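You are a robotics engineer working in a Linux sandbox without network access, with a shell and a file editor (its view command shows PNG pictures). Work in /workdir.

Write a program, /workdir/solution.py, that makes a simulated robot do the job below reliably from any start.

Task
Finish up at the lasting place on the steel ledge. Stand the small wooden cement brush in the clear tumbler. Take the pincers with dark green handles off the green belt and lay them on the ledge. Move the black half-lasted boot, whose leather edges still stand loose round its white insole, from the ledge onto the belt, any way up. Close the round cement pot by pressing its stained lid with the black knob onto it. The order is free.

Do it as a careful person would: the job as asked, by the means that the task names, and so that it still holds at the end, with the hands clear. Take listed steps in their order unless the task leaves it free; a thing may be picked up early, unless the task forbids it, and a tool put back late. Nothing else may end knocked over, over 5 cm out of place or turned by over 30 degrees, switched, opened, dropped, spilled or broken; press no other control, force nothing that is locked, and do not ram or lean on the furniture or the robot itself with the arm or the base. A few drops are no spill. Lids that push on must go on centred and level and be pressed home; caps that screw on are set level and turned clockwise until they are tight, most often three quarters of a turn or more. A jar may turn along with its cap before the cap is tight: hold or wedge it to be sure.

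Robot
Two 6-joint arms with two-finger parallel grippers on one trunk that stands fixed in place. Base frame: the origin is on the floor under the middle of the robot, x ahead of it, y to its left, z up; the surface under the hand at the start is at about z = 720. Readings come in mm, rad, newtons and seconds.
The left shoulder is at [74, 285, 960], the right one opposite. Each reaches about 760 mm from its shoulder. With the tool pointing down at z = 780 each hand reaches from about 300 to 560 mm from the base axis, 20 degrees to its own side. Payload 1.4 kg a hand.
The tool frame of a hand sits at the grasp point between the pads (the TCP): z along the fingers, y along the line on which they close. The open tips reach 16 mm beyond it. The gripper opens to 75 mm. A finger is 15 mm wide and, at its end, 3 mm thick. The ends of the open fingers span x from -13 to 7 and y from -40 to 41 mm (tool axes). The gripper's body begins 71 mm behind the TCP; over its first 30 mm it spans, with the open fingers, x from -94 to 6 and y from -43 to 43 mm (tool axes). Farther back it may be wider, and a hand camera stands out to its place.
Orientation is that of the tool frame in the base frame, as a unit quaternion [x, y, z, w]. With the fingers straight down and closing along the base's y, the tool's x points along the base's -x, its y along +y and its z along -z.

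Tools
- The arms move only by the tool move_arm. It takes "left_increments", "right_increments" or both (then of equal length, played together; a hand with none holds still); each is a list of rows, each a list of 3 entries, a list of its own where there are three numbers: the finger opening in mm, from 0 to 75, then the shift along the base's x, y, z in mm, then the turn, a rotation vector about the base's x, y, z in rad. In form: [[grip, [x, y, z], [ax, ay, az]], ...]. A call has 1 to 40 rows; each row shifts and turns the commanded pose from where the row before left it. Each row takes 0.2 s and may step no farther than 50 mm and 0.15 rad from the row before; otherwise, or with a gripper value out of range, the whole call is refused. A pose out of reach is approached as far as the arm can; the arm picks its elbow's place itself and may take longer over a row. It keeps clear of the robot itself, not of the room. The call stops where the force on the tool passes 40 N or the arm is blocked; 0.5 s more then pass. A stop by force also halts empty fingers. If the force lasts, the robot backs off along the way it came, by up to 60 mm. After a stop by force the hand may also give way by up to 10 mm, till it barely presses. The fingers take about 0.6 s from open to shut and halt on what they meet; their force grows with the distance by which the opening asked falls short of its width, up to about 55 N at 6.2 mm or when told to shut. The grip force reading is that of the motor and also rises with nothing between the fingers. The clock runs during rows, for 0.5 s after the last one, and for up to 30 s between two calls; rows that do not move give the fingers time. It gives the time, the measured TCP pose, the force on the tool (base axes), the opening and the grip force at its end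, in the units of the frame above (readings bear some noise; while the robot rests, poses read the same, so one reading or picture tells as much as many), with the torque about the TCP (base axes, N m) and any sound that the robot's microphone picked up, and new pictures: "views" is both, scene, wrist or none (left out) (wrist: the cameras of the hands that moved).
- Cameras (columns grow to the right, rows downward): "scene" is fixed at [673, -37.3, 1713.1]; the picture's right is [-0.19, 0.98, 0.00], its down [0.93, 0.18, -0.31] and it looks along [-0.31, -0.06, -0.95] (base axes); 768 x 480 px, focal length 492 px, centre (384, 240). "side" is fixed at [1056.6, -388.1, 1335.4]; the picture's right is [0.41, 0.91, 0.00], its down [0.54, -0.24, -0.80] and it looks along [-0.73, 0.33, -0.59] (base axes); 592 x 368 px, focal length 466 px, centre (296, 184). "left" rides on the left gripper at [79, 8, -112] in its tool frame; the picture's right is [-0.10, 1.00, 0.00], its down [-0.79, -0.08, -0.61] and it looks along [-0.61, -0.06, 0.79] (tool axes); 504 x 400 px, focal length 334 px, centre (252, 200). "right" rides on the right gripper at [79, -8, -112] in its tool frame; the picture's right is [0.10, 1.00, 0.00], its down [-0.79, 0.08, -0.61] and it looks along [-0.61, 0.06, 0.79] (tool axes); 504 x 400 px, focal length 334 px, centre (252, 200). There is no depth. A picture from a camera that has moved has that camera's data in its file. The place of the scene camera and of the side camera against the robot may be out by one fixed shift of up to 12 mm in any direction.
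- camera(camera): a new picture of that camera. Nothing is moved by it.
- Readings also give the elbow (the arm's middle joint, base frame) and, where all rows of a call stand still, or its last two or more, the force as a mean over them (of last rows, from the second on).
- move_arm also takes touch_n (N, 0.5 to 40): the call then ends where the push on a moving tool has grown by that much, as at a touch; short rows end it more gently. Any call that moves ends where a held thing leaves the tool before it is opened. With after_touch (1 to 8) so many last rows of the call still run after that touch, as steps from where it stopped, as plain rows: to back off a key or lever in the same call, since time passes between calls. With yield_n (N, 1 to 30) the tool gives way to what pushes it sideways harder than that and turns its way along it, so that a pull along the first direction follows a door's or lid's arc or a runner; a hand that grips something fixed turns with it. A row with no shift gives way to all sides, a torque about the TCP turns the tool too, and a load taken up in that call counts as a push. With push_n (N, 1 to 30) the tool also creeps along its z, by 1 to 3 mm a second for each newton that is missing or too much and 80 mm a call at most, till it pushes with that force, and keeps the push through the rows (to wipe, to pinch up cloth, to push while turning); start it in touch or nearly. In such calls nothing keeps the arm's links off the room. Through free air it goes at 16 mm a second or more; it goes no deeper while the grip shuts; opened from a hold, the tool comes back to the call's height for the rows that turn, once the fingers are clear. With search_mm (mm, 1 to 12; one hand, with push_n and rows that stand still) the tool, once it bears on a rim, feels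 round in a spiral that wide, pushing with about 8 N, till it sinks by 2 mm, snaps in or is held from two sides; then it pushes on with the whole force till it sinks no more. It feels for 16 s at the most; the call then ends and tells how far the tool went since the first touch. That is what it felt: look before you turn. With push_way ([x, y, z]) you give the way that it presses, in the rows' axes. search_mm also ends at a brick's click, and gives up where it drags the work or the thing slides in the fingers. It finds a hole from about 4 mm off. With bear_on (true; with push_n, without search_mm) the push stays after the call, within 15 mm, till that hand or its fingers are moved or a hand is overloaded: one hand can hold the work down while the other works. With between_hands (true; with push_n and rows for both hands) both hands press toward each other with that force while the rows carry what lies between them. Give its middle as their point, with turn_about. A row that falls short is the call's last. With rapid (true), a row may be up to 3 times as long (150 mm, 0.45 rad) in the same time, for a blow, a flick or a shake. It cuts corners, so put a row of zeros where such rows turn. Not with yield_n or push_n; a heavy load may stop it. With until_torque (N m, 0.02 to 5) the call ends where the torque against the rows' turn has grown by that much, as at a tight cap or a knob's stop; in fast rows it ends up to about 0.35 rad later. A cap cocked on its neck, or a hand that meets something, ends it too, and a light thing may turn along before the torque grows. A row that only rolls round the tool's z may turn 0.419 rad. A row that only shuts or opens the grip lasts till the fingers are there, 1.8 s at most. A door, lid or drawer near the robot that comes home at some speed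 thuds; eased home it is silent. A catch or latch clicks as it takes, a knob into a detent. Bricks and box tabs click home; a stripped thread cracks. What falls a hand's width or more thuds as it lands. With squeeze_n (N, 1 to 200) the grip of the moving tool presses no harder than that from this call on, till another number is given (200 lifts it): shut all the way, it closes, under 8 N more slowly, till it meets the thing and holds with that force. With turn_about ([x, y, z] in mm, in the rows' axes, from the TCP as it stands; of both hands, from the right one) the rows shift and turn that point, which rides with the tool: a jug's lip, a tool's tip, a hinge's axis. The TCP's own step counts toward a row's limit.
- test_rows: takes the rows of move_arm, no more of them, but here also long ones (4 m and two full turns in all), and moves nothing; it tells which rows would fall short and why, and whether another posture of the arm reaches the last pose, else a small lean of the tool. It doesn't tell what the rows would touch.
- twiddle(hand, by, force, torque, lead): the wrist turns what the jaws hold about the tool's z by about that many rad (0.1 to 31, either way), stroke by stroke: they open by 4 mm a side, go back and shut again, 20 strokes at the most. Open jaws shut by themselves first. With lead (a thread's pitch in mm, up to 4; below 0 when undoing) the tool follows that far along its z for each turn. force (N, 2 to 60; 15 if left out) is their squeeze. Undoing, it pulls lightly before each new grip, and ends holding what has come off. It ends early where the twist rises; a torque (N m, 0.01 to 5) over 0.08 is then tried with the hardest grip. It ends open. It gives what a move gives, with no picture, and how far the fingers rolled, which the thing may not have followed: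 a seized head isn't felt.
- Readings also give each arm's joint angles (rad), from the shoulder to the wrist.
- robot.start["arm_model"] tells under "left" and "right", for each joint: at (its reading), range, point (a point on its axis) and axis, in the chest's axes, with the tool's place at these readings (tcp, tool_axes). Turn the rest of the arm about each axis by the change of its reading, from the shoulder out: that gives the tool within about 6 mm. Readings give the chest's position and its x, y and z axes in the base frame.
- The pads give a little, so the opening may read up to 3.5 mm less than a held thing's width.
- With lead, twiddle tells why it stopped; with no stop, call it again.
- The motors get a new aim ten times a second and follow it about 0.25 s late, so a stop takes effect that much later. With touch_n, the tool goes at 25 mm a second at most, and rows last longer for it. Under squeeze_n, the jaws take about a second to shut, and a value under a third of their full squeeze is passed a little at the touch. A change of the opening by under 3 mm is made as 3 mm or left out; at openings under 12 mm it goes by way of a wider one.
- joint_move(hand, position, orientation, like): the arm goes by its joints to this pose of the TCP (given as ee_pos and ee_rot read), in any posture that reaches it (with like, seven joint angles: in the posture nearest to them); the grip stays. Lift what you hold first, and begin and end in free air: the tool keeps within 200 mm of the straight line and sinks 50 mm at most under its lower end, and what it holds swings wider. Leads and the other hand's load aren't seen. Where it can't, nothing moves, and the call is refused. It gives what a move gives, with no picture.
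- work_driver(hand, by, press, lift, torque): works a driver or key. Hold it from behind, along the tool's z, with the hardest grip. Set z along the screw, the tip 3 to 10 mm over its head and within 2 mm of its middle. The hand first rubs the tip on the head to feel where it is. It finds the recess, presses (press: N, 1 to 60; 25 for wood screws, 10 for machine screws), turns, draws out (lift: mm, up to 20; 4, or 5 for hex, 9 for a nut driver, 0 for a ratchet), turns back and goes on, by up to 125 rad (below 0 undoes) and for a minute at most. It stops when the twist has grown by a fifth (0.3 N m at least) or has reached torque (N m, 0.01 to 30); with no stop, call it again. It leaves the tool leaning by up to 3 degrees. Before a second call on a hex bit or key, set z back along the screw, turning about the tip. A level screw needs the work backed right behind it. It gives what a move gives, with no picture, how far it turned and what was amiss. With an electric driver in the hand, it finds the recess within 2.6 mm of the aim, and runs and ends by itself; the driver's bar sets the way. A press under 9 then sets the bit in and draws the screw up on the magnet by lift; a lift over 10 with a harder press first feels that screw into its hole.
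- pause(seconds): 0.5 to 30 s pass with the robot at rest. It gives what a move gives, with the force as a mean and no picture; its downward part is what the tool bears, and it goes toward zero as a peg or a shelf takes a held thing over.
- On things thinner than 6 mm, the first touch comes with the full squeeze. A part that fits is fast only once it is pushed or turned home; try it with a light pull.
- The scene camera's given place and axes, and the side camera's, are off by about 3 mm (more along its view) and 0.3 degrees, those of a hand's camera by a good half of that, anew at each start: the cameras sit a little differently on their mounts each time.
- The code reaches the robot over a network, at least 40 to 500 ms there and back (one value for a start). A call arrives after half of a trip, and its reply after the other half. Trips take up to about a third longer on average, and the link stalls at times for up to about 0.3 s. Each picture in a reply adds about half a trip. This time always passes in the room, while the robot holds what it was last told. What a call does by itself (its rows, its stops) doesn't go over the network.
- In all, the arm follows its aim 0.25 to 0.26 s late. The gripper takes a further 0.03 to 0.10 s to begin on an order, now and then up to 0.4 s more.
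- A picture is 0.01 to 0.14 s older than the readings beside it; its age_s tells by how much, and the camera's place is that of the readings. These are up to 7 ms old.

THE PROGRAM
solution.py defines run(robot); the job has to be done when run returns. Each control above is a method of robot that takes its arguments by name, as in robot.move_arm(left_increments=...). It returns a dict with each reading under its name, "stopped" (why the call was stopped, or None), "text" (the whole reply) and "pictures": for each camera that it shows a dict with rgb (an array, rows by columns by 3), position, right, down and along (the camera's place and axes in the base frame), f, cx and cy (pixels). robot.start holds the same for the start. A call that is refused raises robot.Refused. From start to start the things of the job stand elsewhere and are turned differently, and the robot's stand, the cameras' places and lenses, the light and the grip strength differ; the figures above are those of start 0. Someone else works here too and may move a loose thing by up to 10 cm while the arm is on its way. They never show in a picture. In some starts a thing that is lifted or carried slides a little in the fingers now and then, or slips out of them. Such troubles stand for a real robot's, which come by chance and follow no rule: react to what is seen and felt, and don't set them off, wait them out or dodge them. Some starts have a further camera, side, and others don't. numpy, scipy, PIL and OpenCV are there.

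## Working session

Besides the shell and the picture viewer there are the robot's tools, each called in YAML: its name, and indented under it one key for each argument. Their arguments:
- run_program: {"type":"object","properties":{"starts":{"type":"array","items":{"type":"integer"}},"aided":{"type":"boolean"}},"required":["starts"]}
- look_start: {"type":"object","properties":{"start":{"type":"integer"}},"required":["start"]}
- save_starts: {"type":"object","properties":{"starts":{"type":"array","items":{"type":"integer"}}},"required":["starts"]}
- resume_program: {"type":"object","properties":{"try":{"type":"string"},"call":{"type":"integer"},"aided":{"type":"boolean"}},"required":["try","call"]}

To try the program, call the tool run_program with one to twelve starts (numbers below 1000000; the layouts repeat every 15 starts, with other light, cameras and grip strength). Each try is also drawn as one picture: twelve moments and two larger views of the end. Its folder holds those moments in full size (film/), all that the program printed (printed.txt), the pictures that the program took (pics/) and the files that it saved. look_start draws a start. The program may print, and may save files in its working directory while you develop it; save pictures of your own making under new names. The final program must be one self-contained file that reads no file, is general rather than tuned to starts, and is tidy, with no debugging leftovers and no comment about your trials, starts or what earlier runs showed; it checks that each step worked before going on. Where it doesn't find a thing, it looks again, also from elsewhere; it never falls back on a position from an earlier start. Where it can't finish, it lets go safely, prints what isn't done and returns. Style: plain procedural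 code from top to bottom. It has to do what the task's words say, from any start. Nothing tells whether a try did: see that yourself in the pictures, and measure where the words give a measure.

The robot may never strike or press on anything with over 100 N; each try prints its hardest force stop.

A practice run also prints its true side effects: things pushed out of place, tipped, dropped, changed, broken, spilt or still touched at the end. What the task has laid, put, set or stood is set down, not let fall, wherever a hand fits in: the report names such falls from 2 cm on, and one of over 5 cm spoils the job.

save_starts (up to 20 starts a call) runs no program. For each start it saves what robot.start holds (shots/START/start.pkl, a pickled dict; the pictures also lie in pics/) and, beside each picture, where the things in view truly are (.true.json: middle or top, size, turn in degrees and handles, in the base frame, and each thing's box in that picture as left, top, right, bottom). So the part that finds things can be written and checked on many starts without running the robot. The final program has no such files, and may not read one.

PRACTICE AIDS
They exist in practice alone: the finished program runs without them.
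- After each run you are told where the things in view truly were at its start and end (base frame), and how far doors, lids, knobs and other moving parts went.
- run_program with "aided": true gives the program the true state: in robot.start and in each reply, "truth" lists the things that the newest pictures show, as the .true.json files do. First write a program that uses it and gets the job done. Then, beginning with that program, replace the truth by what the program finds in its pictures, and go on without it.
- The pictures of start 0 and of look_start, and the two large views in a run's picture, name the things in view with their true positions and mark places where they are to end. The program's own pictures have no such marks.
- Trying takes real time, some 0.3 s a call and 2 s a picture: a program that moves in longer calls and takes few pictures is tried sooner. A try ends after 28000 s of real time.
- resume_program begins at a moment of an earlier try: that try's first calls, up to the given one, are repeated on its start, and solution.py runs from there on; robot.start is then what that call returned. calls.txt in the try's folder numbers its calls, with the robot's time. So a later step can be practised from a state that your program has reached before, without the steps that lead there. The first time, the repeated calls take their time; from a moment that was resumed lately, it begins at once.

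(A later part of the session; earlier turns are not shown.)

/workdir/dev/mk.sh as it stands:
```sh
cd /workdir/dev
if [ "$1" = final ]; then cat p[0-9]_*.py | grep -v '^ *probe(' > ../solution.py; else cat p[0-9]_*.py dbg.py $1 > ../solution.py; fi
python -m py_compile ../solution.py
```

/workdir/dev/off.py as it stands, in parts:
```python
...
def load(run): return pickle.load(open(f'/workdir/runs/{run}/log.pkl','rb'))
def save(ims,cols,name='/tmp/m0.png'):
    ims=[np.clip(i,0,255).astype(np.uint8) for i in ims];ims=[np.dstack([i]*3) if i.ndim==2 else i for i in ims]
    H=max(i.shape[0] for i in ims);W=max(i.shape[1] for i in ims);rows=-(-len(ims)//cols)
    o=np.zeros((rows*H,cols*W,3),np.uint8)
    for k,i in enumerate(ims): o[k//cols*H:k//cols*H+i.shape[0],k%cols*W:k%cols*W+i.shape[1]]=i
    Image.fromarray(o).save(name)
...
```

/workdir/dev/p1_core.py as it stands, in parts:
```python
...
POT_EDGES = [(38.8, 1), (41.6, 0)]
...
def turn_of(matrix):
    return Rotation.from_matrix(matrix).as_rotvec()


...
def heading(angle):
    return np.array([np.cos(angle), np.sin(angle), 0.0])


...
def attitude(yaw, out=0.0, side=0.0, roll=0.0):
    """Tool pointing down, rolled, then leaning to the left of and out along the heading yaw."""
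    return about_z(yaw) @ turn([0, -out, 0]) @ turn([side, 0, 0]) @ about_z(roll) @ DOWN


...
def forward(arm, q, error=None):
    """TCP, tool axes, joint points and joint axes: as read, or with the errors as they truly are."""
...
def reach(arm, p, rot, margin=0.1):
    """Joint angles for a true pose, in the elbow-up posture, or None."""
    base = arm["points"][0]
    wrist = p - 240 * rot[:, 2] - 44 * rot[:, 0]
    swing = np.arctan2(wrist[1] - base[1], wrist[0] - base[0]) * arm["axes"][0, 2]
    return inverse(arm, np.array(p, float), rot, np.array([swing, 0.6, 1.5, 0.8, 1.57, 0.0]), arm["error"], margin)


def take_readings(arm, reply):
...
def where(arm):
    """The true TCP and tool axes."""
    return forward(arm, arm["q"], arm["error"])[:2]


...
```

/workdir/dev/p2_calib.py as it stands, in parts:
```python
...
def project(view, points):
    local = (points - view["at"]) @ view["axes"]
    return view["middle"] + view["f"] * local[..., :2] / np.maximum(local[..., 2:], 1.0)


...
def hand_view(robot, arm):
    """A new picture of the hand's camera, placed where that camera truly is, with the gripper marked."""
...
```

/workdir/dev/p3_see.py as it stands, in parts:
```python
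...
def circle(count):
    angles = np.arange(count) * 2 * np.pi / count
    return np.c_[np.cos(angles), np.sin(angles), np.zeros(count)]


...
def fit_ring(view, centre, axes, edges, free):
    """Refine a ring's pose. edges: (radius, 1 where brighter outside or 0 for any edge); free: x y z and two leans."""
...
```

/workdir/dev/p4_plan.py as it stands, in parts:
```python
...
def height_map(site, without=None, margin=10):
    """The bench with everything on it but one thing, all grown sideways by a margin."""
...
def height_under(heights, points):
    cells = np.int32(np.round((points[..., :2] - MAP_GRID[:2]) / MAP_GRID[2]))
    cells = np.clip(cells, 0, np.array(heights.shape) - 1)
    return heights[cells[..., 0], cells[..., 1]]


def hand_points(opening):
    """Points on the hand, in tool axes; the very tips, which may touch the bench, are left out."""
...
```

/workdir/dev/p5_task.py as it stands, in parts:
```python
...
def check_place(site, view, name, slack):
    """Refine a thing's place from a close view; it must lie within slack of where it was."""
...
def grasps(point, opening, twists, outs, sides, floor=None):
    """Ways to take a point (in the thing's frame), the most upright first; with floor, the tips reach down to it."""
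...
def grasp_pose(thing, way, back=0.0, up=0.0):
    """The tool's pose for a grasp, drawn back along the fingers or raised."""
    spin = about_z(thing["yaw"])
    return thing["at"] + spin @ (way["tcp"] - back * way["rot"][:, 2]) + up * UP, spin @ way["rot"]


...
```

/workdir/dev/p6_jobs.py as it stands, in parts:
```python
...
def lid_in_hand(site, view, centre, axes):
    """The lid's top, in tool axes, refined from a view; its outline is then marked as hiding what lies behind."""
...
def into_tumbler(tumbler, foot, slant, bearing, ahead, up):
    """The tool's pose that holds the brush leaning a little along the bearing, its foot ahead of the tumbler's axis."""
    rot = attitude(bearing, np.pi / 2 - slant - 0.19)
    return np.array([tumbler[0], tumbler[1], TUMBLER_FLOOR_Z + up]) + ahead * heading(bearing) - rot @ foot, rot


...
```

```bash
cd /workdir/dev && cat p6_jobs.py dbg.py off.py
```

```text
# ---------------------------------------------------------------- the lid

def lid_in_hand(site, view, centre, axes):
    """The lid's top, in tool axes, refined from a view; its outline is then marked as hiding what lies behind."""
    p, rot = where(site["arm"])
    middle, lean, strength = fit_ring(view, p + rot @ centre, rot @ axes, LID_EDGES, [1] * 5)
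    if strength < 0.3:
        raise Trouble("the lid has shifted in the fingers")
    rim = 48 * circle(24) @ lean.T + middle
    hide(view, np.vstack([rim, rim - (LID_HEIGHT + 1) * lean[:, 2]]))
    return (middle - p) @ rot, rot.T @ lean


def over_pot(pot, centre, axes, rot, gap):
    """The tool's pose, turned as little as may be from rot, that holds the lid level and gap above the pot's rim."""
    rot = turn(np.cross(rot @ axes[:, 2], UP)) @ rot
    return np.array([pot[0], pot[1], POT_RIM_Z + LID_HEIGHT + gap]) - rot @ centre, rot


def press_lid(robot, site, pose):
    """Lower the centred lid onto the pot, press it home and take the pressure off again."""
    arm, (p, rot) = site["arm"], pose
    for depth in np.arange(-2.0, 30.0, 3.0):
        go(robot, arm, [p[0], p[1], max(where(arm)[0][2] - 3, p[2] - depth)], rot, step=2)
        if arm["force"][2] > 7:
            break
    probe('contact', robot, site, p)
    for _ in range(8):
        if arm["force"][2] > 30:
            break
        z = where(arm)[0][2] - np.clip((33 - arm["force"][2]) / 2.5, 2, 6)
        go(robot, arm, [p[0], p[1], z], rot, step=1.5, may_stop=True)
    take_readings(arm, robot.pause(seconds=1.0))
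    probe('pressed', robot, site, p)
    ease_off(robot, arm)


def ease_off(robot, arm):
    """Draw the command back until the tool hardly presses."""
    for _ in range(4):
        if arm["force"][2] < 5:
            break
        lead = arm["aim"][0] - arm["read"][0]
        twist = turn_of(arm["aim"][1] @ arm["read"][1].T)
        play(robot, arm, [(arm["read"][0] + share * lead, turn(share * twist) @ arm["read"][1]) for share in (0.7, 0.45, 0.2)])


def lid_is_fast(robot, site, centre, axes):
    """Pull lightly: a lid that is home brings the pot along, so the pot's wall stays put in the hand's picture."""
    arm = site["arm"]
    before, (p, rot) = look(robot, arm), where(arm)
    wall = p + rot @ centre + np.vstack([41 * circle(40) - depth * UP for depth in range(8, 70, 6)])
    lid_in_hand(site, before, centre, axes)
    region = dict(before, clear=np.ones_like(before["clear"]))
    hide(region, wall)
    region = before["clear"] & ~region["clear"]
    go(robot, arm, p + 12 * UP, rot, step=4)
    settle(robot, arm, p + 12 * UP, rot, within=3, tries=3)
    pair = [np.log(view["rgb"].mean(2) + 20) for view in (before, look(robot, arm))]
    slopes = [np.stack(np.gradient(blur(image, 1.5)))[:, region].ravel() for image in pair]
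    alike = np.corrcoef(*slopes)[0, 1]
    probe('pull %.2f' % alike, robot, site, p)
    if alike > 0.7:
        go(robot, arm, p + 3 * UP, rot, step=3)
        go(robot, arm, p - UP, rot, step=2)
    return alike > 0.7


def close_pot(robot, site):
    arm, things = site["arm"], site["things"]
    if not things["lid"]["on_pot"]:
        inspect(robot, site, "pot")
    lid, pot, heights = things["lid"], things["pot"], height_map(site, "lid")
    bearings = [np.arctan2(*(thing["at"] - arm["points"][0])[1::-1]) for thing in (lid, pot)]
    ways = grasps((0, 0, KNOB_HEIGHT - 2), 48, bearings[0] + np.array([0, 0.5, -0.5]), np.arange(0.1, 0.8, 0.07), [0])
    for way, swing in product(usable(site, "lid", ways, 60), bearings[1] - bearings[0] + np.array([0, 0.5, -0.5, 1, -1])):
        if feasible(arm, [grasp_pose({"at": pot["at"], "yaw": swing}, way, up=up) for up in (10, 75)], heights, 48):
            break
    else:
        raise Trouble("the lid cannot be brought to the pot")
    pick(robot, site, "lid", way, (17, 28))
    p, rot = site["held"]["pose"]
    centre, axes = (lid["at"] - p) @ rot * [1, 0, 1], rot.T
    centre, axes = lid_in_hand(site, look(robot, arm), centre, axes)
    raise_load(robot, site, 60)
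    centre, axes = lid_in_hand(site, look(robot, arm), centre, axes)
    rot = about_z(swing) @ rot
    travel(robot, arm, *over_pot(pot["at"], centre, axes, rot, 55), heights)
    for _ in range(4):
        for gap, slack in ((55, 14), (38, 8)):
            settle(robot, arm, *over_pot(pot["at"], centre, axes, rot, gap), within=2)
            view = look(robot, arm)
            check_grip(site)
            centre, axes = lid_in_hand(site, view, centre, axes)
            probe('gap %d' % gap, robot, site, view)
            check_place(site, view, "pot", slack)
        go(robot, arm, *over_pot(pot["at"], centre, axes, rot, 8), step=6)
        settle(robot, arm, *over_pot(pot["at"], centre, axes, rot, 6), within=0.7, tries=6)
        probe('over', robot, site, None)
        press_lid(robot, site, over_pot(pot["at"], centre, axes, rot, 0))
        if lid_is_fast(robot, site, centre, axes):
            site["pressed"] = True
            lid.update(top=815.0, on_pot=True)
            release(robot, site, 48, pot["at"] + 5 * UP, 0.0)
            return
    raise Trouble("the lid does not go home")


# ---------------------------------------------------------------- the brush

def into_tumbler(tumbler, foot, slant, bearing, ahead, up):
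    """The tool's pose that holds the brush leaning a little along the bearing, its foot ahead of the tumbler's axis."""
    rot = attitude(bearing, np.pi / 2 - slant - 0.19)
    return np.array([tumbler[0], tumbler[1], TUMBLER_FLOOR_Z + up]) + ahead * heading(bearing) - rot @ foot, rot


def stand_brush(robot, site):
    arm, things = site["arm"], site["things"]
    inspect(robot, site, "tumbler")
    brush, tumbler = things["brush"], things["tumbler"]
    ways = grasps((-52, 0, 0), 28, [np.pi], (-0.55, -0.45), (0, 0.1, -0.1, 0.2, -0.2, 0.3, -0.3), -MIDDLE_HEIGHT["brush"])
    way = next(usable(site, "brush", ways, 50), None)
    if way is None:
        return turn_brush(robot, site)
    pick(robot, site, "brush", way, (4, 12))
    p, rot = site["held"]["pose"]
    along = heading(brush["yaw"]) @ rot
    foot, slant = (brush["at"] + 85 * heading(brush["yaw"]) - p) @ rot * [1, 0, 1], np.arctan2(along[2], along[0])
    raise_load(robot, site, 50)
    radial = np.arctan2(*(tumbler["at"] - arm["points"][0])[1::-1])
    for bearing in radial + np.array([0.2, 0.35, 0, 0.5, -0.2, 0.7, -0.4, 0.9]):
        poses = [into_tumbler(tumbler["at"], foot, slant, bearing, *step) for step in ((-5, 110), (-5, 20), (16, -8))]
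        poses.append((poses[-1][0] - 70 * poses[-1][1][:, 2], poses[-1][1]))
        if feasible(arm, poses, height_map(site) + 10, 30):
            break
    else:
        raise Trouble("the tumbler is out of reach")
    travel(robot, arm, *poses[0], height_map(site))
    settle(robot, arm, *poses[0], within=3)
    check_grip(site)
    probe('above', robot, site, None)
    try:
        go(robot, arm, *into_tumbler(tumbler["at"], foot, slant, bearing, -5, 20), step=7)
        view = look(robot, arm)
        probe('inside', robot, site, view)
        check_place(site, view, "tumbler", 16)
    except Trouble:
        go(robot, arm, *poses[0], step=10, may_stop=True)
        raise
    settle(robot, arm, *into_tumbler(tumbler["at"], foot, slant, bearing, 13, 16), within=2, tries=3)
    go(robot, arm, *into_tumbler(tumbler["at"], foot, slant, bearing, 13, 9), step=3)
    lag = 0.0
    for _ in range(7):
        z = where(arm)[0][2]
        nudge(robot, arm, -3 * UP, 2)
        lag = max(0.0, lag + 3 - (z - where(arm)[0][2]))
        probe('lag %.1f' % lag, robot, site, None)
        if lag > 6:
            nudge(robot, arm, (lag - 1) * UP)
            break
    release(robot, site, 30)
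    found = find_standing_brush(look(robot, arm), site["edge"], tumbler["at"])
    probe('stood %.2f %.0f' % (found["score"], np.degrees(found["lean"])), robot, site, None)
    things["brush"] = {"at": (found["at"] + tumbler["at"]) / 2, "radius": 55, "top": 905.0}
    back_off(robot, arm, 40)


def turn_brush(robot, site):
    """Lay the brush where, and the way round that, it can be taken for standing."""
    ways = grasps((10, 0, 0), 28, (0, np.pi, 0.3, -0.3, np.pi + 0.3, np.pi - 0.3), (0, 0.2, -0.2, 0.4, 0.6, 0.75),
                  (0, 0.15, -0.15, 0.3, -0.3), -MIDDLE_HEIGHT["brush"])
    middles = bench_places(site, range(40, 130, 15), range(-480, -150, 20))
    places = free_places(site, "brush", middles, np.pi / 2 + np.array([0, -0.3, -0.6, -np.pi, 0.3 - np.pi]),
                         lambda points: past_edge(site["edge"], points) > 20, height_map(site, "brush", 40))
    places = [(np.linalg.norm(at[:2] - [450, -300]) + 50 * abs(yaw - np.pi / 2), at, yaw) for at, yaw in places]
    if not carry(robot, site, "brush", ways, (4, 12), places):
        raise Trouble("the brush is out of reach")


# ---------------------------------------------------------------- the pincers

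def move_pincers(robot, site, places):
    twists = [flip + skew for flip in (0, np.pi) for skew in (0, 0.15, -0.15, 0.3, -0.3)]
    ways = grasps((0, 0, 0), 75, twists, (0, 0.1, -0.1, 0.2, -0.2, 0.3, -0.3, 0.4, -0.4, 0.5, 0.6, 0.7, 0.8),
                  (0, 0.06, -0.06), -MIDDLE_HEIGHT["pincers"])
    if not carry(robot, site, "pincers", ways, (28, 56), places):
        raise Trouble("the pincers are out of reach")


def lay_pincers(robot, site):
    pincers = site["things"]["pincers"]
    middles = bench_places(site, range(-150, -60, 15), range(-400, 200, 20))
    places = free_places(site, "pincers", middles, np.arange(24) * np.pi / 12,
                         lambda points: on_ledge(site, points, 18), height_map(site, "pincers", 30))
    move_pincers(robot, site, [(0.4 * np.linalg.norm(at - pincers["at"]) + 20 * abs(wrap(yaw - pincers["yaw"]))
                                + abs(past_edge(site["edge"], at) + 108), at, yaw) for at, yaw in places])


def clear_pincers_away(robot, site, sweep):
    """Lay the pincers on the belt beside the boot's way."""
    pincers, heights = site["things"]["pincers"], height_map(site, "pincers", 25)
    stamp(heights, np.vstack([sweep + 35 * corner for corner in circle(8)]), 800)
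    middles = bench_places(site, range(60, 240, 20), range(-560, 0, 20))
    places = free_places(site, "pincers", middles, np.arange(24) * np.pi / 12,
                         lambda points: past_edge(site["edge"], points) > 15, heights)
    move_pincers(robot, site, [(np.linalg.norm(at[:2] - [480, -400]) + 20 * abs(wrap(yaw - pincers["yaw"])), at, yaw)
                               for at, yaw in places])


# ---------------------------------------------------------------- the boot

def boot_way(site, without):
    """A grasp of the toe and two straight legs that slide the boot onto the belt past everything, or None."""
    boot, things = site["things"]["boot"], {name: thing for name, thing in site["things"].items() if name != without}
    heights, rim = height_map(dict(site, things=things), "boot", 12), outline(boot)
    taken = height_under(heights, rim) > LEDGE_Z
    ways = grasps((5, 0, -14), 66, (0, np.pi), (0, 0.15, -0.15, 0.3), (0, 0.1, -0.1, 0.2, -0.2))
    ways = list(usable(site, "boot", ways, 20))
    legs = product((0, -20, 20, -50, 50, -90, 90), (0, -20, 20, -50, 50, -90, 90, -140), (45, 30, 18))
    for first, last, beyond in sorted(legs, key=lambda leg: abs(leg[0]) + abs(leg[1]) + (45 - leg[2])):
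        shifts = np.array([[0, first, 0], [beyond - past_edge(site["edge"], rim + [0, last, 0]).min(), last, 0]])
        steps = np.vstack([np.linspace([0, 0, 0], shifts[0], 6), np.linspace(*shifts, 20)])
        blocked = height_under(heights, rim + steps[:, None]) > LEDGE_Z
        if not blocked[:, ~taken].any() and not blocked[-8:].any():
            for way in ways:
                poses = [grasp_pose(dict(boot, at=boot["at"] + step), way, up=10) for step in steps[::5]]
                if feasible(site["arm"], poses, heights, 45):
                    return way, shifts, (rim + steps[::5, None]).reshape(-1, 3)
    return None


def slide_boot(robot, site):
    arm, boot = site["arm"], site["things"]["boot"]
    plan = boot_way(site, None)
    if not plan:
        plan = boot_way(site, "pincers")
        if not plan:
            raise Trouble("there is no room for the boot on the belt")
        return clear_pincers_away(robot, site, plan[2])
    pick(robot, site, "boot", plan[0], (28, 52))
    raise_load(robot, site, 14)
    for shift in plan[1]:
        go(robot, arm, *held_pose(site, boot["at"] + shift, boot["yaw"], 14), step=10)
        site["last"]["boot"] = dict(boot, at=boot["at"] + shift)
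        check_grip(site)
    probe('dragged', robot, site, None)
    set_down(robot, site, boot["at"] + plan[1][-1] + (BELT_Z - LEDGE_Z) * UP, boot["yaw"])


# ---------------------------------------------------------------- the job

def undone(site):
    """The parts of the job that the last survey does not show done: (words, what does it, things needed)."""
    things, parts = site["things"], []
    if not (site["pressed"] and "lid" in things and things["lid"]["on_pot"]):
        parts.append(("closing the cement pot", close_pot, ("lid", "pot")))
    if "brush" not in things or "shape" in things["brush"]:
        parts.append(("standing the brush in the tumbler", stand_brush, ("brush", "tumbler")))
    if "boot" not in things or past_edge(site["edge"], outline(things["boot"])).min() < 0:
        parts.append(("moving the boot onto the belt", slide_boot, ("boot",)))
    if "pincers" not in things or not on_ledge(site, outline(things["pincers"]), 0).all():
        parts.append(("laying the pincers on the ledge", lay_pincers, ("pincers",)))
    return parts


def run(robot):
    site = {"arm": make_arm(robot.start, "right"), "things": {}, "last": {}, "mistaken": [],
            "held": None, "pressed": False}
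    tries = {}
    get_ready(robot, site)
    while True:
        survey(robot, site)
        probe('survey', robot, site, None)
        parts = [part for part in undone(site) if tries.get(part[0], 0) < 6 and set(part[2]) <= set(site["things"])]
        if not parts:
            break
        words, do, _ = parts[0]
        tries[words] = tries.get(words, 0) + 1
        try:
            do(robot, site)
        except Trouble as trouble:
            print("Trouble in %s: %s" % (words, trouble))
            let_go_safely(robot, site)
    left = [part[0] for part in undone(site)]
    print("Not done: " + "; ".join(left) if left else "All done.")


import pickle,traceback
np.set_printoptions(suppress=True,precision=1,linewidth=200)
class Rec:
    def __init__(s,robot): s.robot=robot;s.start=robot.start;s.Refused=robot.Refused;s.log=[('start',{},robot.start)];s.T={};s.notes=open('notes.txt','w')
    def __getattr__(s,n):
        def f(**k):
            r=getattr(s.robot,n)(**k);s.log.append((n,k,r))
            for t in r.get('truth') or []: s.T[t['name']]=t
            return r
        return f
TN={'lid':'cement pot lid','pot':'cement pot','tumbler':'tumbler','brush':'cement brush','pincers':'lasting pincers','boot':'half-lasted boot'}
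def probe(tag,robot,site,x):
    arm=site['arm'];p,R=where(arm);o=f"{len(robot.log)-1} {tag} p{p} F{arm['force'][2]:.0f} w{arm['width']}"
    if tag=='survey': o=f"{len(robot.log)-1} t{[r['time'] for n,k,r in robot.log if 'time' in r][-1]} survey "+' '.join(f"{n[:3]}{t['at'][:2].round().astype(int).tolist()}{t['score']:.2f}" for n,t in site['things'].items())
    elif 'truth' in robot.start and not (tag.startswith('gap') or tag=='inside'):
        robot.camera(camera='scene');robot.camera(camera='right');h=site['held']['name'] if site['held'] else 'brush';t=robot.T[TN[h]];c=np.array(t['centre'])
        if h in('lid','brush'): c[:2]-=robot.T[TN['pot' if h=='lid' else 'tumbler']]['centre'][:2]
        o+=f" true{c} tilt{t['tilt']}"
    elif isinstance(x,dict):
        n='pot' if tag[0]=='g' else 'tumbler';t=site['things'][n];f=find_round(x,site['edge'],n,t['at'],25,t['at'][2]);o+=f" {n} d{(f['at']-t['at'])[:2]} {f['score']:.2f}/{f['seen']:.2f}"
    print(o,file=robot.notes,flush=True)
    pickle.dump(site,open(f'site{len(robot.log)-1}.pkl','wb')) if tag=='survey' else 0
_run=run
def run(robot):
    robot=Rec(robot)
    try: _run(robot)
    finally: pickle.dump(robot.log,open('log.pkl','wb'))
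import pickle,time,json,sys,glob
from PIL import Image
import os
for _f in sorted(glob.glob('/workdir/dev/p[0-9]_*.py')): exec(compile(open(_f).read(),_f,'exec'))
np.set_printoptions(suppress=True,precision=1,linewidth=200)
def load(run): return pickle.load(open(f'/workdir/runs/{run}/log.pkl','rb'))
def save(ims,cols,name='/tmp/m0.png'):
    ims=[np.clip(i,0,255).astype(np.uint8) for i in ims];ims=[np.dstack([i]*3) if i.ndim==2 else i for i in ims]
    H=max(i.shape[0] for i in ims);W=max(i.shape[1] for i in ims);rows=-(-len(ims)//cols)
    o=np.zeros((rows*H,cols*W,3),np.uint8)
    for k,i in enumerate(ims): o[k//cols*H:k//cols*H+i.shape[0],k%cols*W:k%cols*W+i.shape[1]]=i
    Image.fromarray(o).save(name)
def replay(run,nscene=3,verbose=False):
    L=load(run)
    scs=[make_view(r['pictures']['scene']) for n,k,r in L[1:] if 'scene' in r['pictures']][:nscene]
    sc=dict(scs[0],rgb=np.mean([v['rgb'] for v in scs],0));chart=belt_grain(sc)
    arm=make_arm(L[0][2],'right');views=[]
    for i,(n,k,r) in enumerate(L):
        if 'time' in r: take_readings(arm,r)
        if i and 'right' in r['pictures']:
            view=hand_view(type('R',(),{'camera':staticmethod(lambda camera:r)}),arm)
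            f=sight_belt(arm,view,chart)
            view.update(ok=bool(f),i=i,q=arm['q'],width=arm['width']);views.append(view)
    for v in views:
        if not v['ok']: arm['q']=v['q'];place_view(v,arm)
    return L,sc,chart,arm,views
def data():
    D=pickle.load(open('/tmp/data.pkl','rb'))
    for d in D.values():
        for v in d['views']: v['rgb']=np.float32(v['rgb'])
    return D
def small(im,f): return cv2.resize(np.float32(im),None,fx=f,fy=f,interpolation=cv2.INTER_AREA)
```

```bash
cd /workdir/dev && sh mk.sh && echo ok
```

```text
ok
```

run_program:
  starts: [0]
  aided: true

```text
start 0: the program ran to its end; ended at 602 s after 339 calls; force stops 0; side effects: none; picture: runs/011_start0/film.png
truly, at the start (base frame, mm): cement brush middle [457.0, -310.0, 720.0], turned 0.0 degrees; tea glass top [245.0, 147.0, 732.0], turned -98.0 degrees; lasting pincers middle [604.0, -134.0, 724.0], turned -177.0 degrees; steel ledge top [307.0, 350.0, 720.0], turned 0.0 degrees; half-lasted boot middle [330.0, -181.0, 755.0], turned -89.0 degrees; cement pot middle [279.0, -411.0, 751.0], turned -172.0 degrees; outer ball margin of the first open boot middle [247.0, -203.0, 799.0], turned to 72.0 degrees (shut 0.0, open 125.0); outer heel margin of the first open boot middle [246.0, -130.0, 790.0], turned to 72.0 degrees (shut 0.0, open 125.0); tumbler middle [245.0, 147.0, 766.0], turned -98.0 degrees; inner heel margin of the first open boot middle [241.0, -135.0, 730.0], turned to 72.0 degrees (shut 0.0, open 125.0); lasted boot middle [516.0, 116.0, 749.0], turned 84.0 degrees; cement pot lid middle [510.0, -400.0, 733.0], turned 0.0 degrees; green pincer handle middle [609.0, -109.0, 724.0], turned to 12.9 degrees (shut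 0.0, open 32.0)
truly, at the end (base frame, mm): cement brush middle [455.0, -310.0, 720.0], turned -1.0 degrees; tea glass top [245.0, 147.0, 732.0], turned -98.0 degrees; lasting pincers middle [604.0, -134.0, 724.0], turned -177.0 degrees; steel ledge top [307.0, 350.0, 720.0], turned 0.0 degrees; half-lasted boot middle [330.0, -181.0, 755.0], turned -89.0 degrees; cement pot middle [279.0, -411.0, 751.0], turned -172.0 degrees; flask cap middle [152.0, 722.0, 636.0], turned 0.0 degrees; outer ball margin of the first open boot middle [247.0, -203.0, 799.0], turned to 72.0 degrees (shut 0.0, open 125.0); lasted boot middle [526.0, 446.0, 779.0], turned -19.0 degrees; lasted boot middle [543.0, 638.0, 779.0], turned 2.0 degrees; start button middle [551.0, -717.0, 788.0], slid to -0.0 (shut 0.0, open 4.0); cement pot lid middle [515.0, -393.0, 733.0], turned -3.0 degrees
truly, parts that move: outer ball margin of the first open boot turns from 0 (shut) to 125 (open) degrees: 72 at the start, 72 to 72 on the way, 72 at the end; outer heel margin of the first open boot turns from 0 (shut) to 125 (open) degrees: 72 at the start, 72 to 72 on the way, 72 at the end; inner heel margin of the first open boot turns from 0 (shut) to 125 (open) degrees: 72 at the start, 72 to 72 on the way, 72 at the end; green pincer handle turns from 0 (shut) to 32 (open) degrees: 12.9 at the start, 12.9 to 12.9 on the way, 12.9 at the end; start button slides from 0 (shut) to 4 (open) mm: -0 at the start, -0 to -0 on the way, -0 at the end; belt direction switch turns from -40 (shut) to 40 (open) degrees: -40 at the start, -40 to -40 on the way, -40 at the end; stop button slides from 0 (shut) to 4 (open) mm: -0 at the start, -0 to -0 on the way, -0 at the end
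Trouble in closing the cement pot: the pot is not where it was seen
Trouble in closing the cement pot: the pot is not where it was seen
Trouble in closing the cement pot: the pot is not where it was seen
Trouble in closing the cement pot: the pot is not where it was seen
Trouble in closing the cement pot: the pot is not where it was seen
Trouble in closing the cement pot: the pot is not where it was seen
Trouble in standing the brush in the tumbler: the tumbler is out of reach
Trouble in standing the brush in the tumbler: the tumbler is out of reach
Trouble in standing the brush in the tumbler: the tumbler is out of reach
Trouble in standing the brush in the tumbler: the tumbler is out of reach
Trouble in standing the brush in the tumbler: the tumbler is out of reach
Trouble in standing the brush in the tumbler: the tumbler is out of reach
Trouble in moving the boot onto the belt: there is no room for the boot on the belt
Trouble in moving the boot onto the belt: there is no room for the boot on the belt
Trouble in moving the boot onto the belt: there is no room for the boot on the belt
Trouble in moving the boot onto the belt: there is no room for the boot on the belt
Trouble in moving the boot onto the belt: there is no room for the boot on the belt
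Trouble in moving the boot onto the belt: there is no room for the boot on the belt
Trouble in laying the pincers on the ledge: the pincers are out of reach
Trouble in laying the pincers on the ledge: the pincers are out of reach
Trouble in laying the pincers on the ledge: the pincers are out of reach
Trouble in laying the pincers on the ledge: the pincers are out of reach
Trouble in laying the pincers on the ledge: the pincers are out of reach
Trouble in laying the pincers on the ledge: the pincers are out of reach
Not done: closing the cement pot; standing the brush in the tumbler; moving the boot onto the belt; laying the pincers on the ledge
```

```bash
cd /workdir/runs/011_start0 && head -c 2500 notes.txt; ls | head -50 | tr '\n' ' '
```

```text
32 t58.7 survey lid[518, -404]0.78 pot[287, -416]0.75 tum[252, 148]0.76 bru[463, -313]0.57 pin[616, -132]0.69 boo[274, -259]0.80
59 gap 55 p[ 276.2 -411.8  869.6] F-1 w22.3 pot d[-10.5   3. ] 0.19/0.43
62 gap 38 p[ 264.2 -410.1  853.5] F-0 w22.3 pot d[-7.5  3. ] 0.15/0.39
72 t123.0 survey lid[521, -400]0.78 pot[287, -416]0.75 tum[252, 148]0.77 bru[462, -313]0.60 pin[616, -132]0.69 boo[274, -259]0.80
98 gap 55 p[ 279.3 -413.7  871.7] F0 w22.3 pot d[-6.  3.] 0.19/0.42
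101 gap 38 p[ 274.6 -411.2  854.7] F-1 w22.3 pot d[-9.  3.] 0.15/0.40
110 t185.7 survey lid[521, -399]0.79 pot[287, -416]0.75 tum[252, 148]0.77 bru[462, -313]0.58 pin[616, -132]0.69 boo[274, -259]0.80
135 gap 55 p[ 275.8 -411.4  868.5] F-0 w22.4 pot d[-6.   1.5] 0.21/0.40
138 gap 38 p[ 272.3 -409.5  850.9] F-0 w22.4 pot d[-13.5   3. ] 0.15/0.47
147 t248.1 survey lid[521, -399]0.79 pot[287, -416]0.75 tum[252, 148]0.77 bru[462, -313]0.60 pin[616, -132]0.69 boo[274, -259]0.80
173 gap 55 p[ 278.8 -413.2  871.8] F0 w22.6 pot d[-6.   1.5] 0.20/0.40
177 gap 38 p[ 275.6 -412.7  854.5] F1 w22.6 pot d[-7.5  3. ] 0.15/0.41
185 t311.9 survey lid[524, -399]0.78 pot[287, -416]0.75 tum[252, 148]0.76 bru[462, -313]0.63 pin[616, -132]0.69 boo[274, -259]0.80
213 gap 55 p[ 277.2 -412.5  872.2] F0 w22.3 pot d[-6.   1.5] 0.20/0.40
216 gap 38 p[ 274.6 -411.9  855.5] F1 w22.3 pot d[-9.  3.] 0.16/0.43
225 t376.8 survey lid[524, -398]0.78 pot[287, -416]0.76 tum[252, 148]0.77 bru[462, -313]0.63 pin[616, -132]0.69 boo[274, -259]0.80
254 gap 55 p[ 278.5 -412.3  870.6] F0 w22.3 pot d[-6.  3.] 0.20/0.42
258 gap 38 p[ 273.8 -411.7  853.4] F1 w22.3 pot d[-9.  3.] 0.14/0.40
267 t443.2 survey lid[524, -396]0.78 pot[287, -416]0.75 tum[252, 148]0.76 bru[462, -313]0.63 pin[616, -132]0.70 boo[274, -259]0.80
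271 t451.7 survey lid[524, -396]0.78 pot[287, -416]0.76 tum[252, 148]0.77 bru[462, -313]0.62 pin[616, -132]0.69 boo[274, -259]0.80
275 t460.2 survey lid[524, -396]0.78 pot[287, -416]0.75 tum[252, 148]0.77 bru[462, -313]0.63 pin[616, -132]0.69 boo[274, -259]0.80
279 t468.7 survey lid[524, -396]0.78 pot[287, -416]0.75 tum[252, 148]0.76 bru[462, -313]0.63 pin[616, -132]0.69 boo[274, -259]0.80
283 t477.1 survey lid[524, -396]0.78 pot[287, -416]0.75 tum[252, 148]0.77 bru[462, -313]0.63 pin[616, -132]0.70 boo[274, -259]0.80
287 t485.4 survey lid[524, -396]0.78 pot[287, -416]0.76 tum[252, 148]0.76 bru[462, -313]0.63 pin[616, -132]0.70 boo[274, -259]0.80
291 t493.7 survey lid[524, -396]0.78 pot[287, -416]0.75 tum[252, 148]0.77 bru[462, calls.txt film film.png log.pkl notes.txt pics printed.txt site110.pkl site147.pkl site185.pkl site225.pkl site267.pkl site271.pkl site275.pkl site279.pkl site283.pkl site287.pkl site291.pkl site295.pkl site299.pkl site303.pkl site307.pkl site311.pkl site315.pkl site319.pkl site32.pkl site323.pkl site327.pkl site331.pkl site335.pkl site339.pkl site72.pkl solution.py 
```

View /workdir/runs/011_start0/film.png

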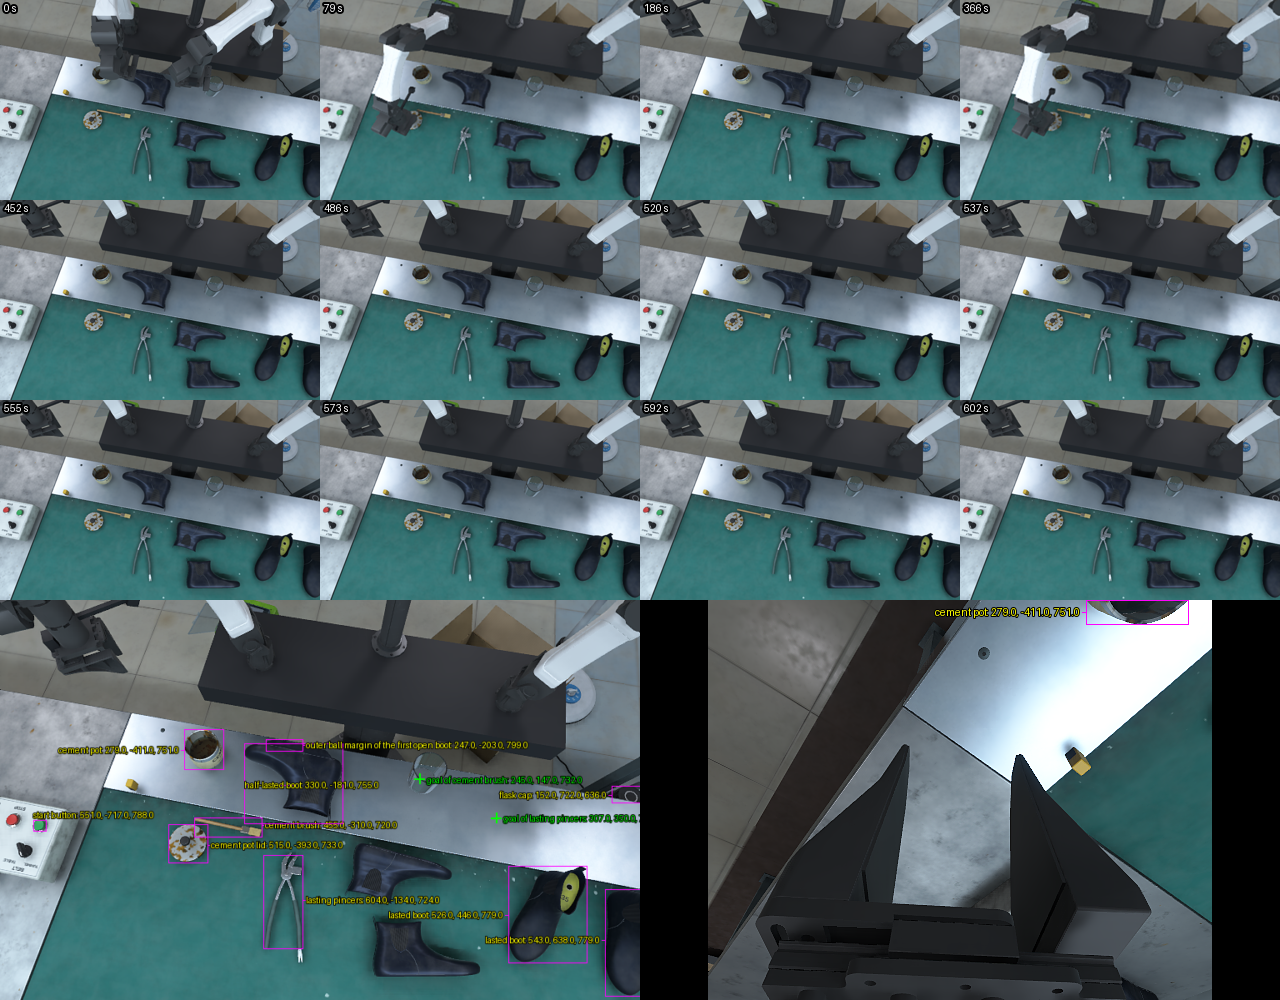

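```bash
cd /workdir/dev
cat > t1.py <<'E'
exec(open('/workdir/dev/off.py').read())
L=load('011_start0')
ims=[]
for i,(n,k,r) in enumerate(L[:66]):
    if i>32 and 'right' in r['pictures']: ims.append(r['pictures']['right']['rgb'][:300]);print(i,end=' ')
save(ims,3)
E
python t1.py; sed -n 30,72p ../runs/011_start0/calls.txt | cut -c1-100 | tr '\n' ';'
```

```text
35 38 41 51 55 59 62 30 58.7 s move_arm;31 58.9 s camera;32 59.4 s camera;33 67.1 s move_arm;34 68.4 s pause;35 68.6 s camera;36 72.1 s move_arm;37 73.3 s pause;38 73.6 s camera;39 75.5 s move_arm;40 76.8 s pause;41 77.0 s camera;42 78.9 s move_arm;43 79.8 s move_arm;44 80.8 s move_arm;45 81.8 s move_arm;46 83.1 s move_arm;47 84.1 s move_arm;48 85.0 s move_arm;49 87.2 s move_arm;50 88.4 s pause;51 88.7 s camera;52 91.4 s move_arm;53 92.3 s move_arm;54 93.6 s pause;55 93.8 s camera;56 99.0 s move_arm;57 99.9 s move_arm;58 101.2 s pause;59 101.4 s camera;60 102.9 s move_arm;61 104.2 s pause;62 104.5 s camera;63 109.8 s move_arm;64 112.0 s move_arm;65 113.0 s move_arm;66 114.0 s move_arm;67 115.5 s move_arm;68 117.3 s move_arm;69 119.7 s move_arm;70 123.0 s move_arm;71 123.3 s camera;72 123.7 s camera;
```

View /tmp/m0.png

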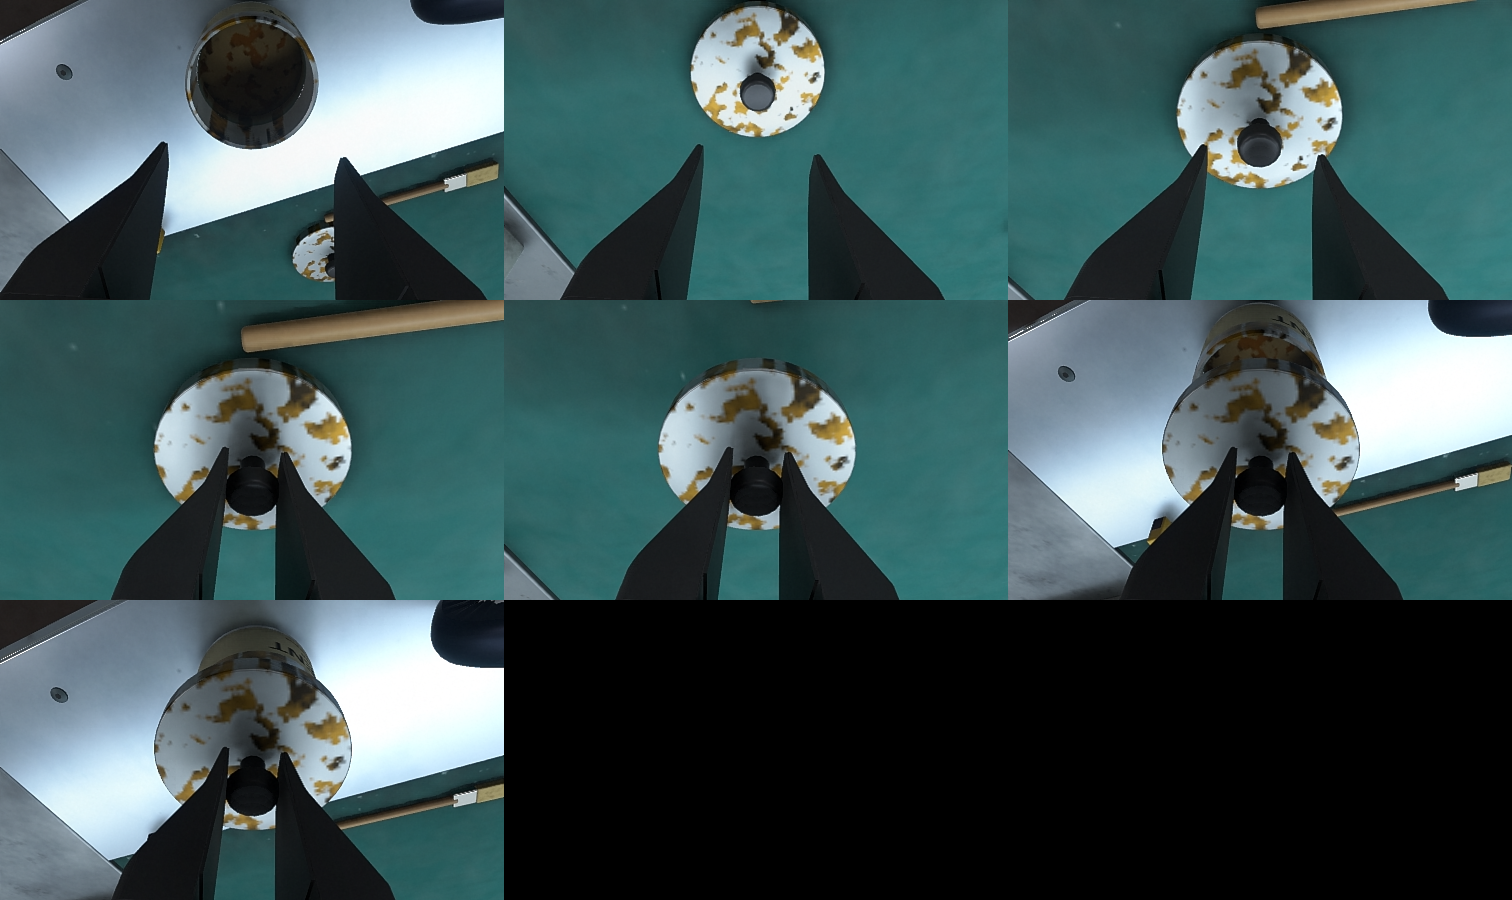

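```bash
cd /workdir/dev && cat > t1.py <<'E'
exec(open('/workdir/dev/off.py').read())
L=load('011_start0')
site=pickle.load(open('/workdir/runs/011_start0/site32.pkl','rb'));arm=site['arm']
def hv(L,i,arm):
    take_readings(arm,L[i-1][2]);r=L[i][2]
    return hand_view(type('R',(),{'camera':staticmethod(lambda camera:r)}),arm)
ims=[]
pot=site['things']['pot']
for a,b in ((35,59),(75,98),(113,135)):
    v=hv(L,a,arm);check_place(site,v,'pot',28);c=pot['at'].copy();print('inspect',c, fit_ring(v,c,np.eye(3),POT_EDGES,[1,1,0,0,0])[2],fit_ring(v,c,np.eye(3),POT_EDGES,[1,1,1,0,0])[::2])
    v=hv(L,b,arm);p,R=where(arm)
    cen,ax=lid_in_hand(site,v,np.array([-6,0,24.]),attitude(0,0.1).T);print('lid',cen,np.degrees(turn_of(np.array(R@ax)))[:2],(R@ax)[:,2]*57)
    c2,_,s=fit_ring(v,c,np.eye(3),POT_EDGES,[1,1,0,0,0]);print(c2,s)
    im=cv2.resize(v['rgb'][:120,150:360]*1.6,None,fx=3.5,fy=3.5,interpolation=cv2.INTER_CUBIC);ims.append(im.copy())
    for cc,col in((c,(255,0,0)),(c2,(0,255,0))):
        for r in(38.8,41.6):
            for q in (project(v,cc+r*circle(60))-[150,0]+.5)*3.5-.5: cv2.circle(im,tuple(int(round(t)) for t in q),1,col,-1)
    ims.append(im)
save(ims[:4],2)
E
python t1.py
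```

```text
inspect [ 283.3 -414.3  782. ] 1.2698688507080078 (array([ 281.6, -414.1,  786.2]), np.float64(1.4675379991531372))
lid [-4.4  0.3 21. ] [0.8 1.4] [ 1.1 -1.  57. ]
[ 284.5 -413.5  782. ] 0.222398042678833
inspect [ 283.4 -414.2  782. ] 1.2632558345794678 (array([ 281.6, -414. ,  786.3]), np.float64(1.4677939414978027))
lid [-2.4  0.7 23.2] [0.8 1.6] [ 1.3 -1.2 57. ]
[ 282.4 -414.9  782. ] 0.27643245458602905
inspect [ 283.5 -414.2  782. ] 1.2517800331115723 (array([ 281.8, -414. ,  786.4]), np.float64(1.4705381393432617))
lid [-6.   0.3 19. ] [1.2 1.3] [ 1.  -1.5 57. ]
[ 284.4 -413.4  782. ] 0.24067212641239166
```

View /tmp/m0.png

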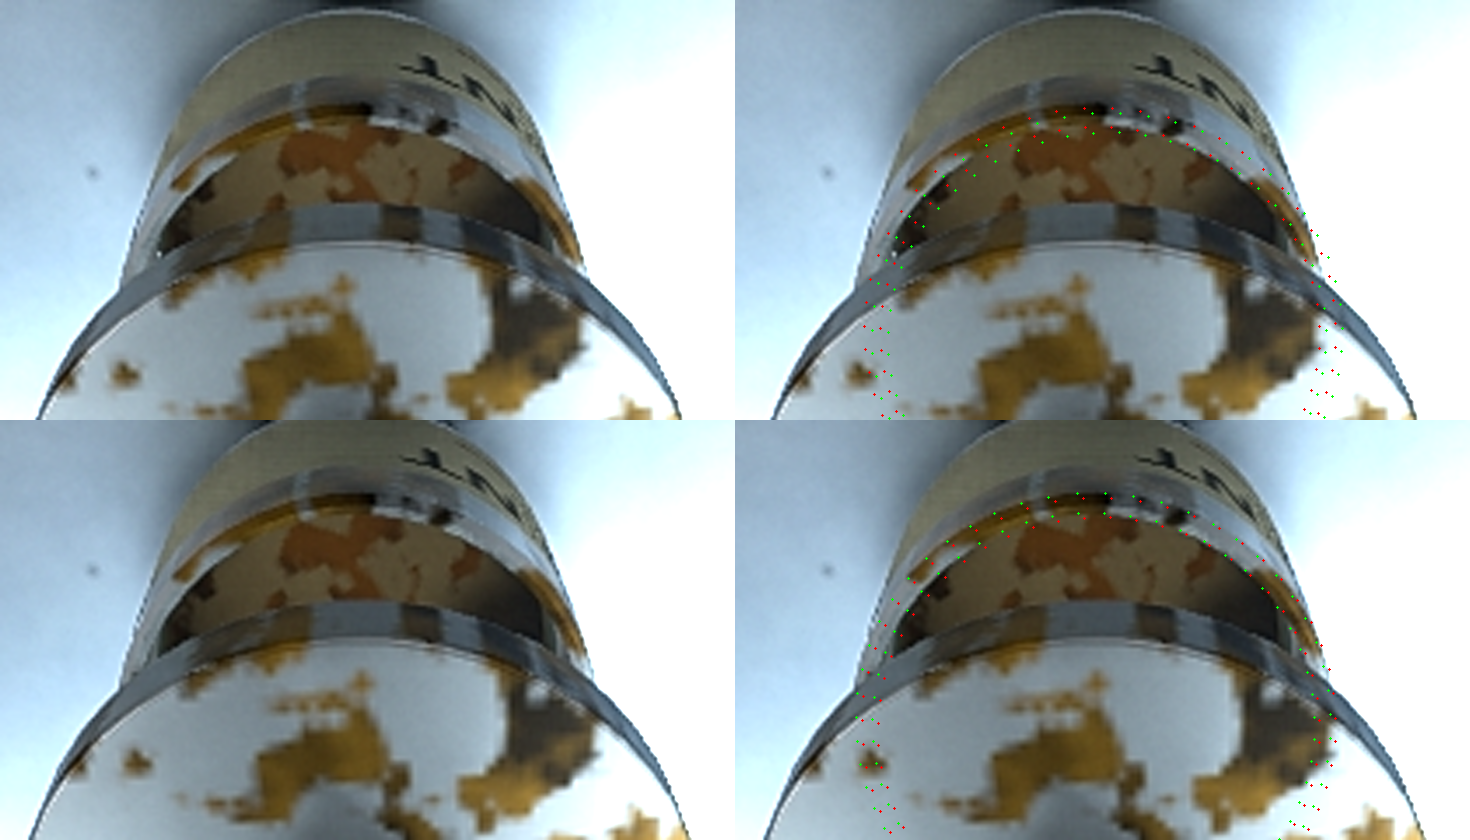

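```bash
cd /workdir/dev && cat >> off.py <<'E'
def hv(L,i,arm):
    take_readings(arm,L[i-1][2]);r=L[i][2]
    v=hand_view(type('R',(),{'camera':staticmethod(lambda camera:r)}),arm);v['T']={t['name']:t for t in r.get('truth') or []};return v
def lsite(run,n=None):
    f=sorted(glob.glob(f'/workdir/runs/{run}/site*.pkl'),key=lambda s:int(s.split('site')[-1][:-4]))
    return pickle.load(open(f[n or 0],'rb'))
E
cat > t1.py <<'E'
exec(open('/workdir/dev/off.py').read())
L=load('011_start0')
site=lsite('011_start0');arm=site['arm']
pot=site['things']['pot']
v=hv(L,35,arm);check_place(site,v,'pot',28);c=fit_ring(v,pot['at'],np.eye(3),POT_EDGES,[1,1,1,0,0])[0]
print(v['T']['cement pot'])
for b in (59,98,135,173,213,254):
    v=hv(L,b,arm);p,R=where(arm)
    cen,ax=lid_in_hand(site,v,np.array([-6,0,24.]),attitude(0,0.1).T)
    lid=p+R@cen
    tr=np.array(v['T']['cement pot lid']['centre'])-v['T']['cement pot']['centre']
    o=''
    for E in (POT_EDGES,POT_EDGES[:1]):
        c2,_,s=fit_ring(v,c,np.eye(3),E,[1,1,0,0,0]);o+=f' | {lid-c2} {s:.2f}'
    print(b,tr,v['T']['cement pot lid']['tilt'],'noview',lid-c,o)
print(v['T']['cement pot lid'])
E
python t1.py
```

```text
{'name': 'cement pot', 'centre': [279.0, -411.0, 751.0], 'size': [84.0, 84.0, 62.0], 'yaw': -172.0, 'tilt': 0, 'foot_top_z': [720.0, 782.0]}
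59 [  0.   0. 101.] 1 noview [ 0.2 -0.2 62.8]  | [ 0.6  0.7 62.8] 0.25 | [ 0.2  0.7 62.8] 0.11
98 [  1.  -1. 101.] 1 noview [ 2.  -0.9 62.6]  | [ 2.1 -0.6 62.6] 0.29 | [ 1.8 -0.5 62.6] 0.13
135 [  1.   0. 102.] 1 noview [ 1.1 -0.2 63.8]  | [ 1.3  0.5 63.8] 0.28 | [ 0.8  0.3 63.8] 0.13
173 [  0.   0. 103.] 1 noview [ 0.9 -0.4 64.1]  | [ 1.2  0.2 64.1] 0.30 | [ 1.   0.2 64.1] 0.14
213 [  0.   0. 103.] 1 noview [ 0.6 -0.1 64. ]  | [ 0.6  0.7 64. ] 0.26 | [-1.5 -1.6 64. ] 0.08
254 [  1.   0. 102.] 1 noview [ 1.9 -0.  63.8]  | [ 1.9  0.7 63.8] 0.28 | [ 1.6  0.5 63.8] 0.13
{'name': 'cement pot lid', 'centre': [280.0, -411.0, 853.0], 'size': [92.0, 92.0, 35.0], 'yaw': -18.0, 'tilt': 1, 'foot_top_z': [835.0, 872.0]}
```

```bash
cd /workdir/dev && cat > t2.py <<'E'
exec(open('/workdir/dev/off.py').read())
site=lsite('011_start0');arm=site['arm'];things=site['things']
tumbler=things['tumbler'];brush=things.pop('brush')
way=grasps((-52, 0, 0), 28, [np.pi], (-0.55, -0.45), (0, 0.1), -4.5)[0]
p,rot=grasp_pose(brush,way)
along = heading(brush["yaw"]) @ rot
foot, slant = (brush["at"] + 85 * heading(brush["yaw"]) - p) @ rot * [1, 0, 1], np.arctan2(along[2], along[0])
print(foot,slant)
radial = np.arctan2(*(tumbler["at"] - arm["points"][0])[1::-1])
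H=height_map(site)+10
for b in [0,0.2,0.35,0.5,0.7,0.9,1.2]:
    bearing=radial+b
    poses = [into_tumbler(tumbler["at"], foot, slant, bearing, *step) for step in ((-5, 110), (-5, 20), (16, -8))]
    poses.append((poses[-1][0] - 70 * poses[-1][1][:, 2], poses[-1][1]))
    o=''
    for P in poses:
        q=reach(arm,*P)
        if q is None: o+=' | none';continue
        pp,R,J,_=forward(arm,q,arm['error']);pts=pp+hand_points(30)@R.T
        o+=f" | r{np.linalg.norm(np.linspace(J[2], J[4], 6)[:, :2], axis=1).min():.0f} c{np.min(pts[:,2]-height_under(H,pts)):.0f}"
    print(b,o,J[2],J[3],J[4])
save([(height_map(site)-700)*1.5,(site['strangers']-700)*1.5,(height_map(lsite('011_start0'),'boot',12)-700)*1.5],3)
im=Image.open('/tmp/m0.png');im.resize((im.width*3//2,im.height*3//2)).save('/tmp/m0.png')
E
python t2.py; grep -h -o "out of reach[^\"]*" -r ../runs/00[5-9]*/printed.txt | head -3
```

```text
[108.8  -0.   85.4] 0.55
0  | r175 c149 | r174 c59 | r175 c31 | r175 c78 [  98.7 -216.9 1218.3] [ 183.7   -8.8 1104. ] [ 214.4   66.4 1082.7]
0.2  | r185 c149 | r184 c59 | r183 c31 | r191 c78 [ 104.7 -217.  1217.7] [ 203.1  -14.1 1104.9] [ 238.4   58.7 1082.3]
0.35  | r192 c149 | r192 c59 | r189 c31 | r200 c78 [ 111.  -213.7 1216.1] [ 219.2  -13.9 1106.7] [ 257.4   56.4 1081.3]
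0.5  | r199 c149 | r200 c59 | r193 c31 | r209 c78 [ 119.  -207.7 1213.2] [ 236.6  -10.2 1109.6] [ 276.7   57.2 1079.7]
0.7  | r208 c149 | r207 c59 | r198 c31 | r220 c78 [ 132.5 -195.6 1206.8] [ 261.4    0.6 1114.7] [ 302.4   62.9 1076.2]
0.9  | r212 c149 | r211 c59 | r202 c31 | r225 c78 [ 149.2 -178.7 1195.7] [ 287.8   18.1 1120.5] [ 326.8   73.5 1070.9]
1.2  | r217 c149 | r217 c59 | r208 c31 | r230 c78 [ 179.5 -143.9 1164.6] [ 328.2   56.3 1127. ] [ 358.    96.4 1059.5]
out of reach
out of reach
```

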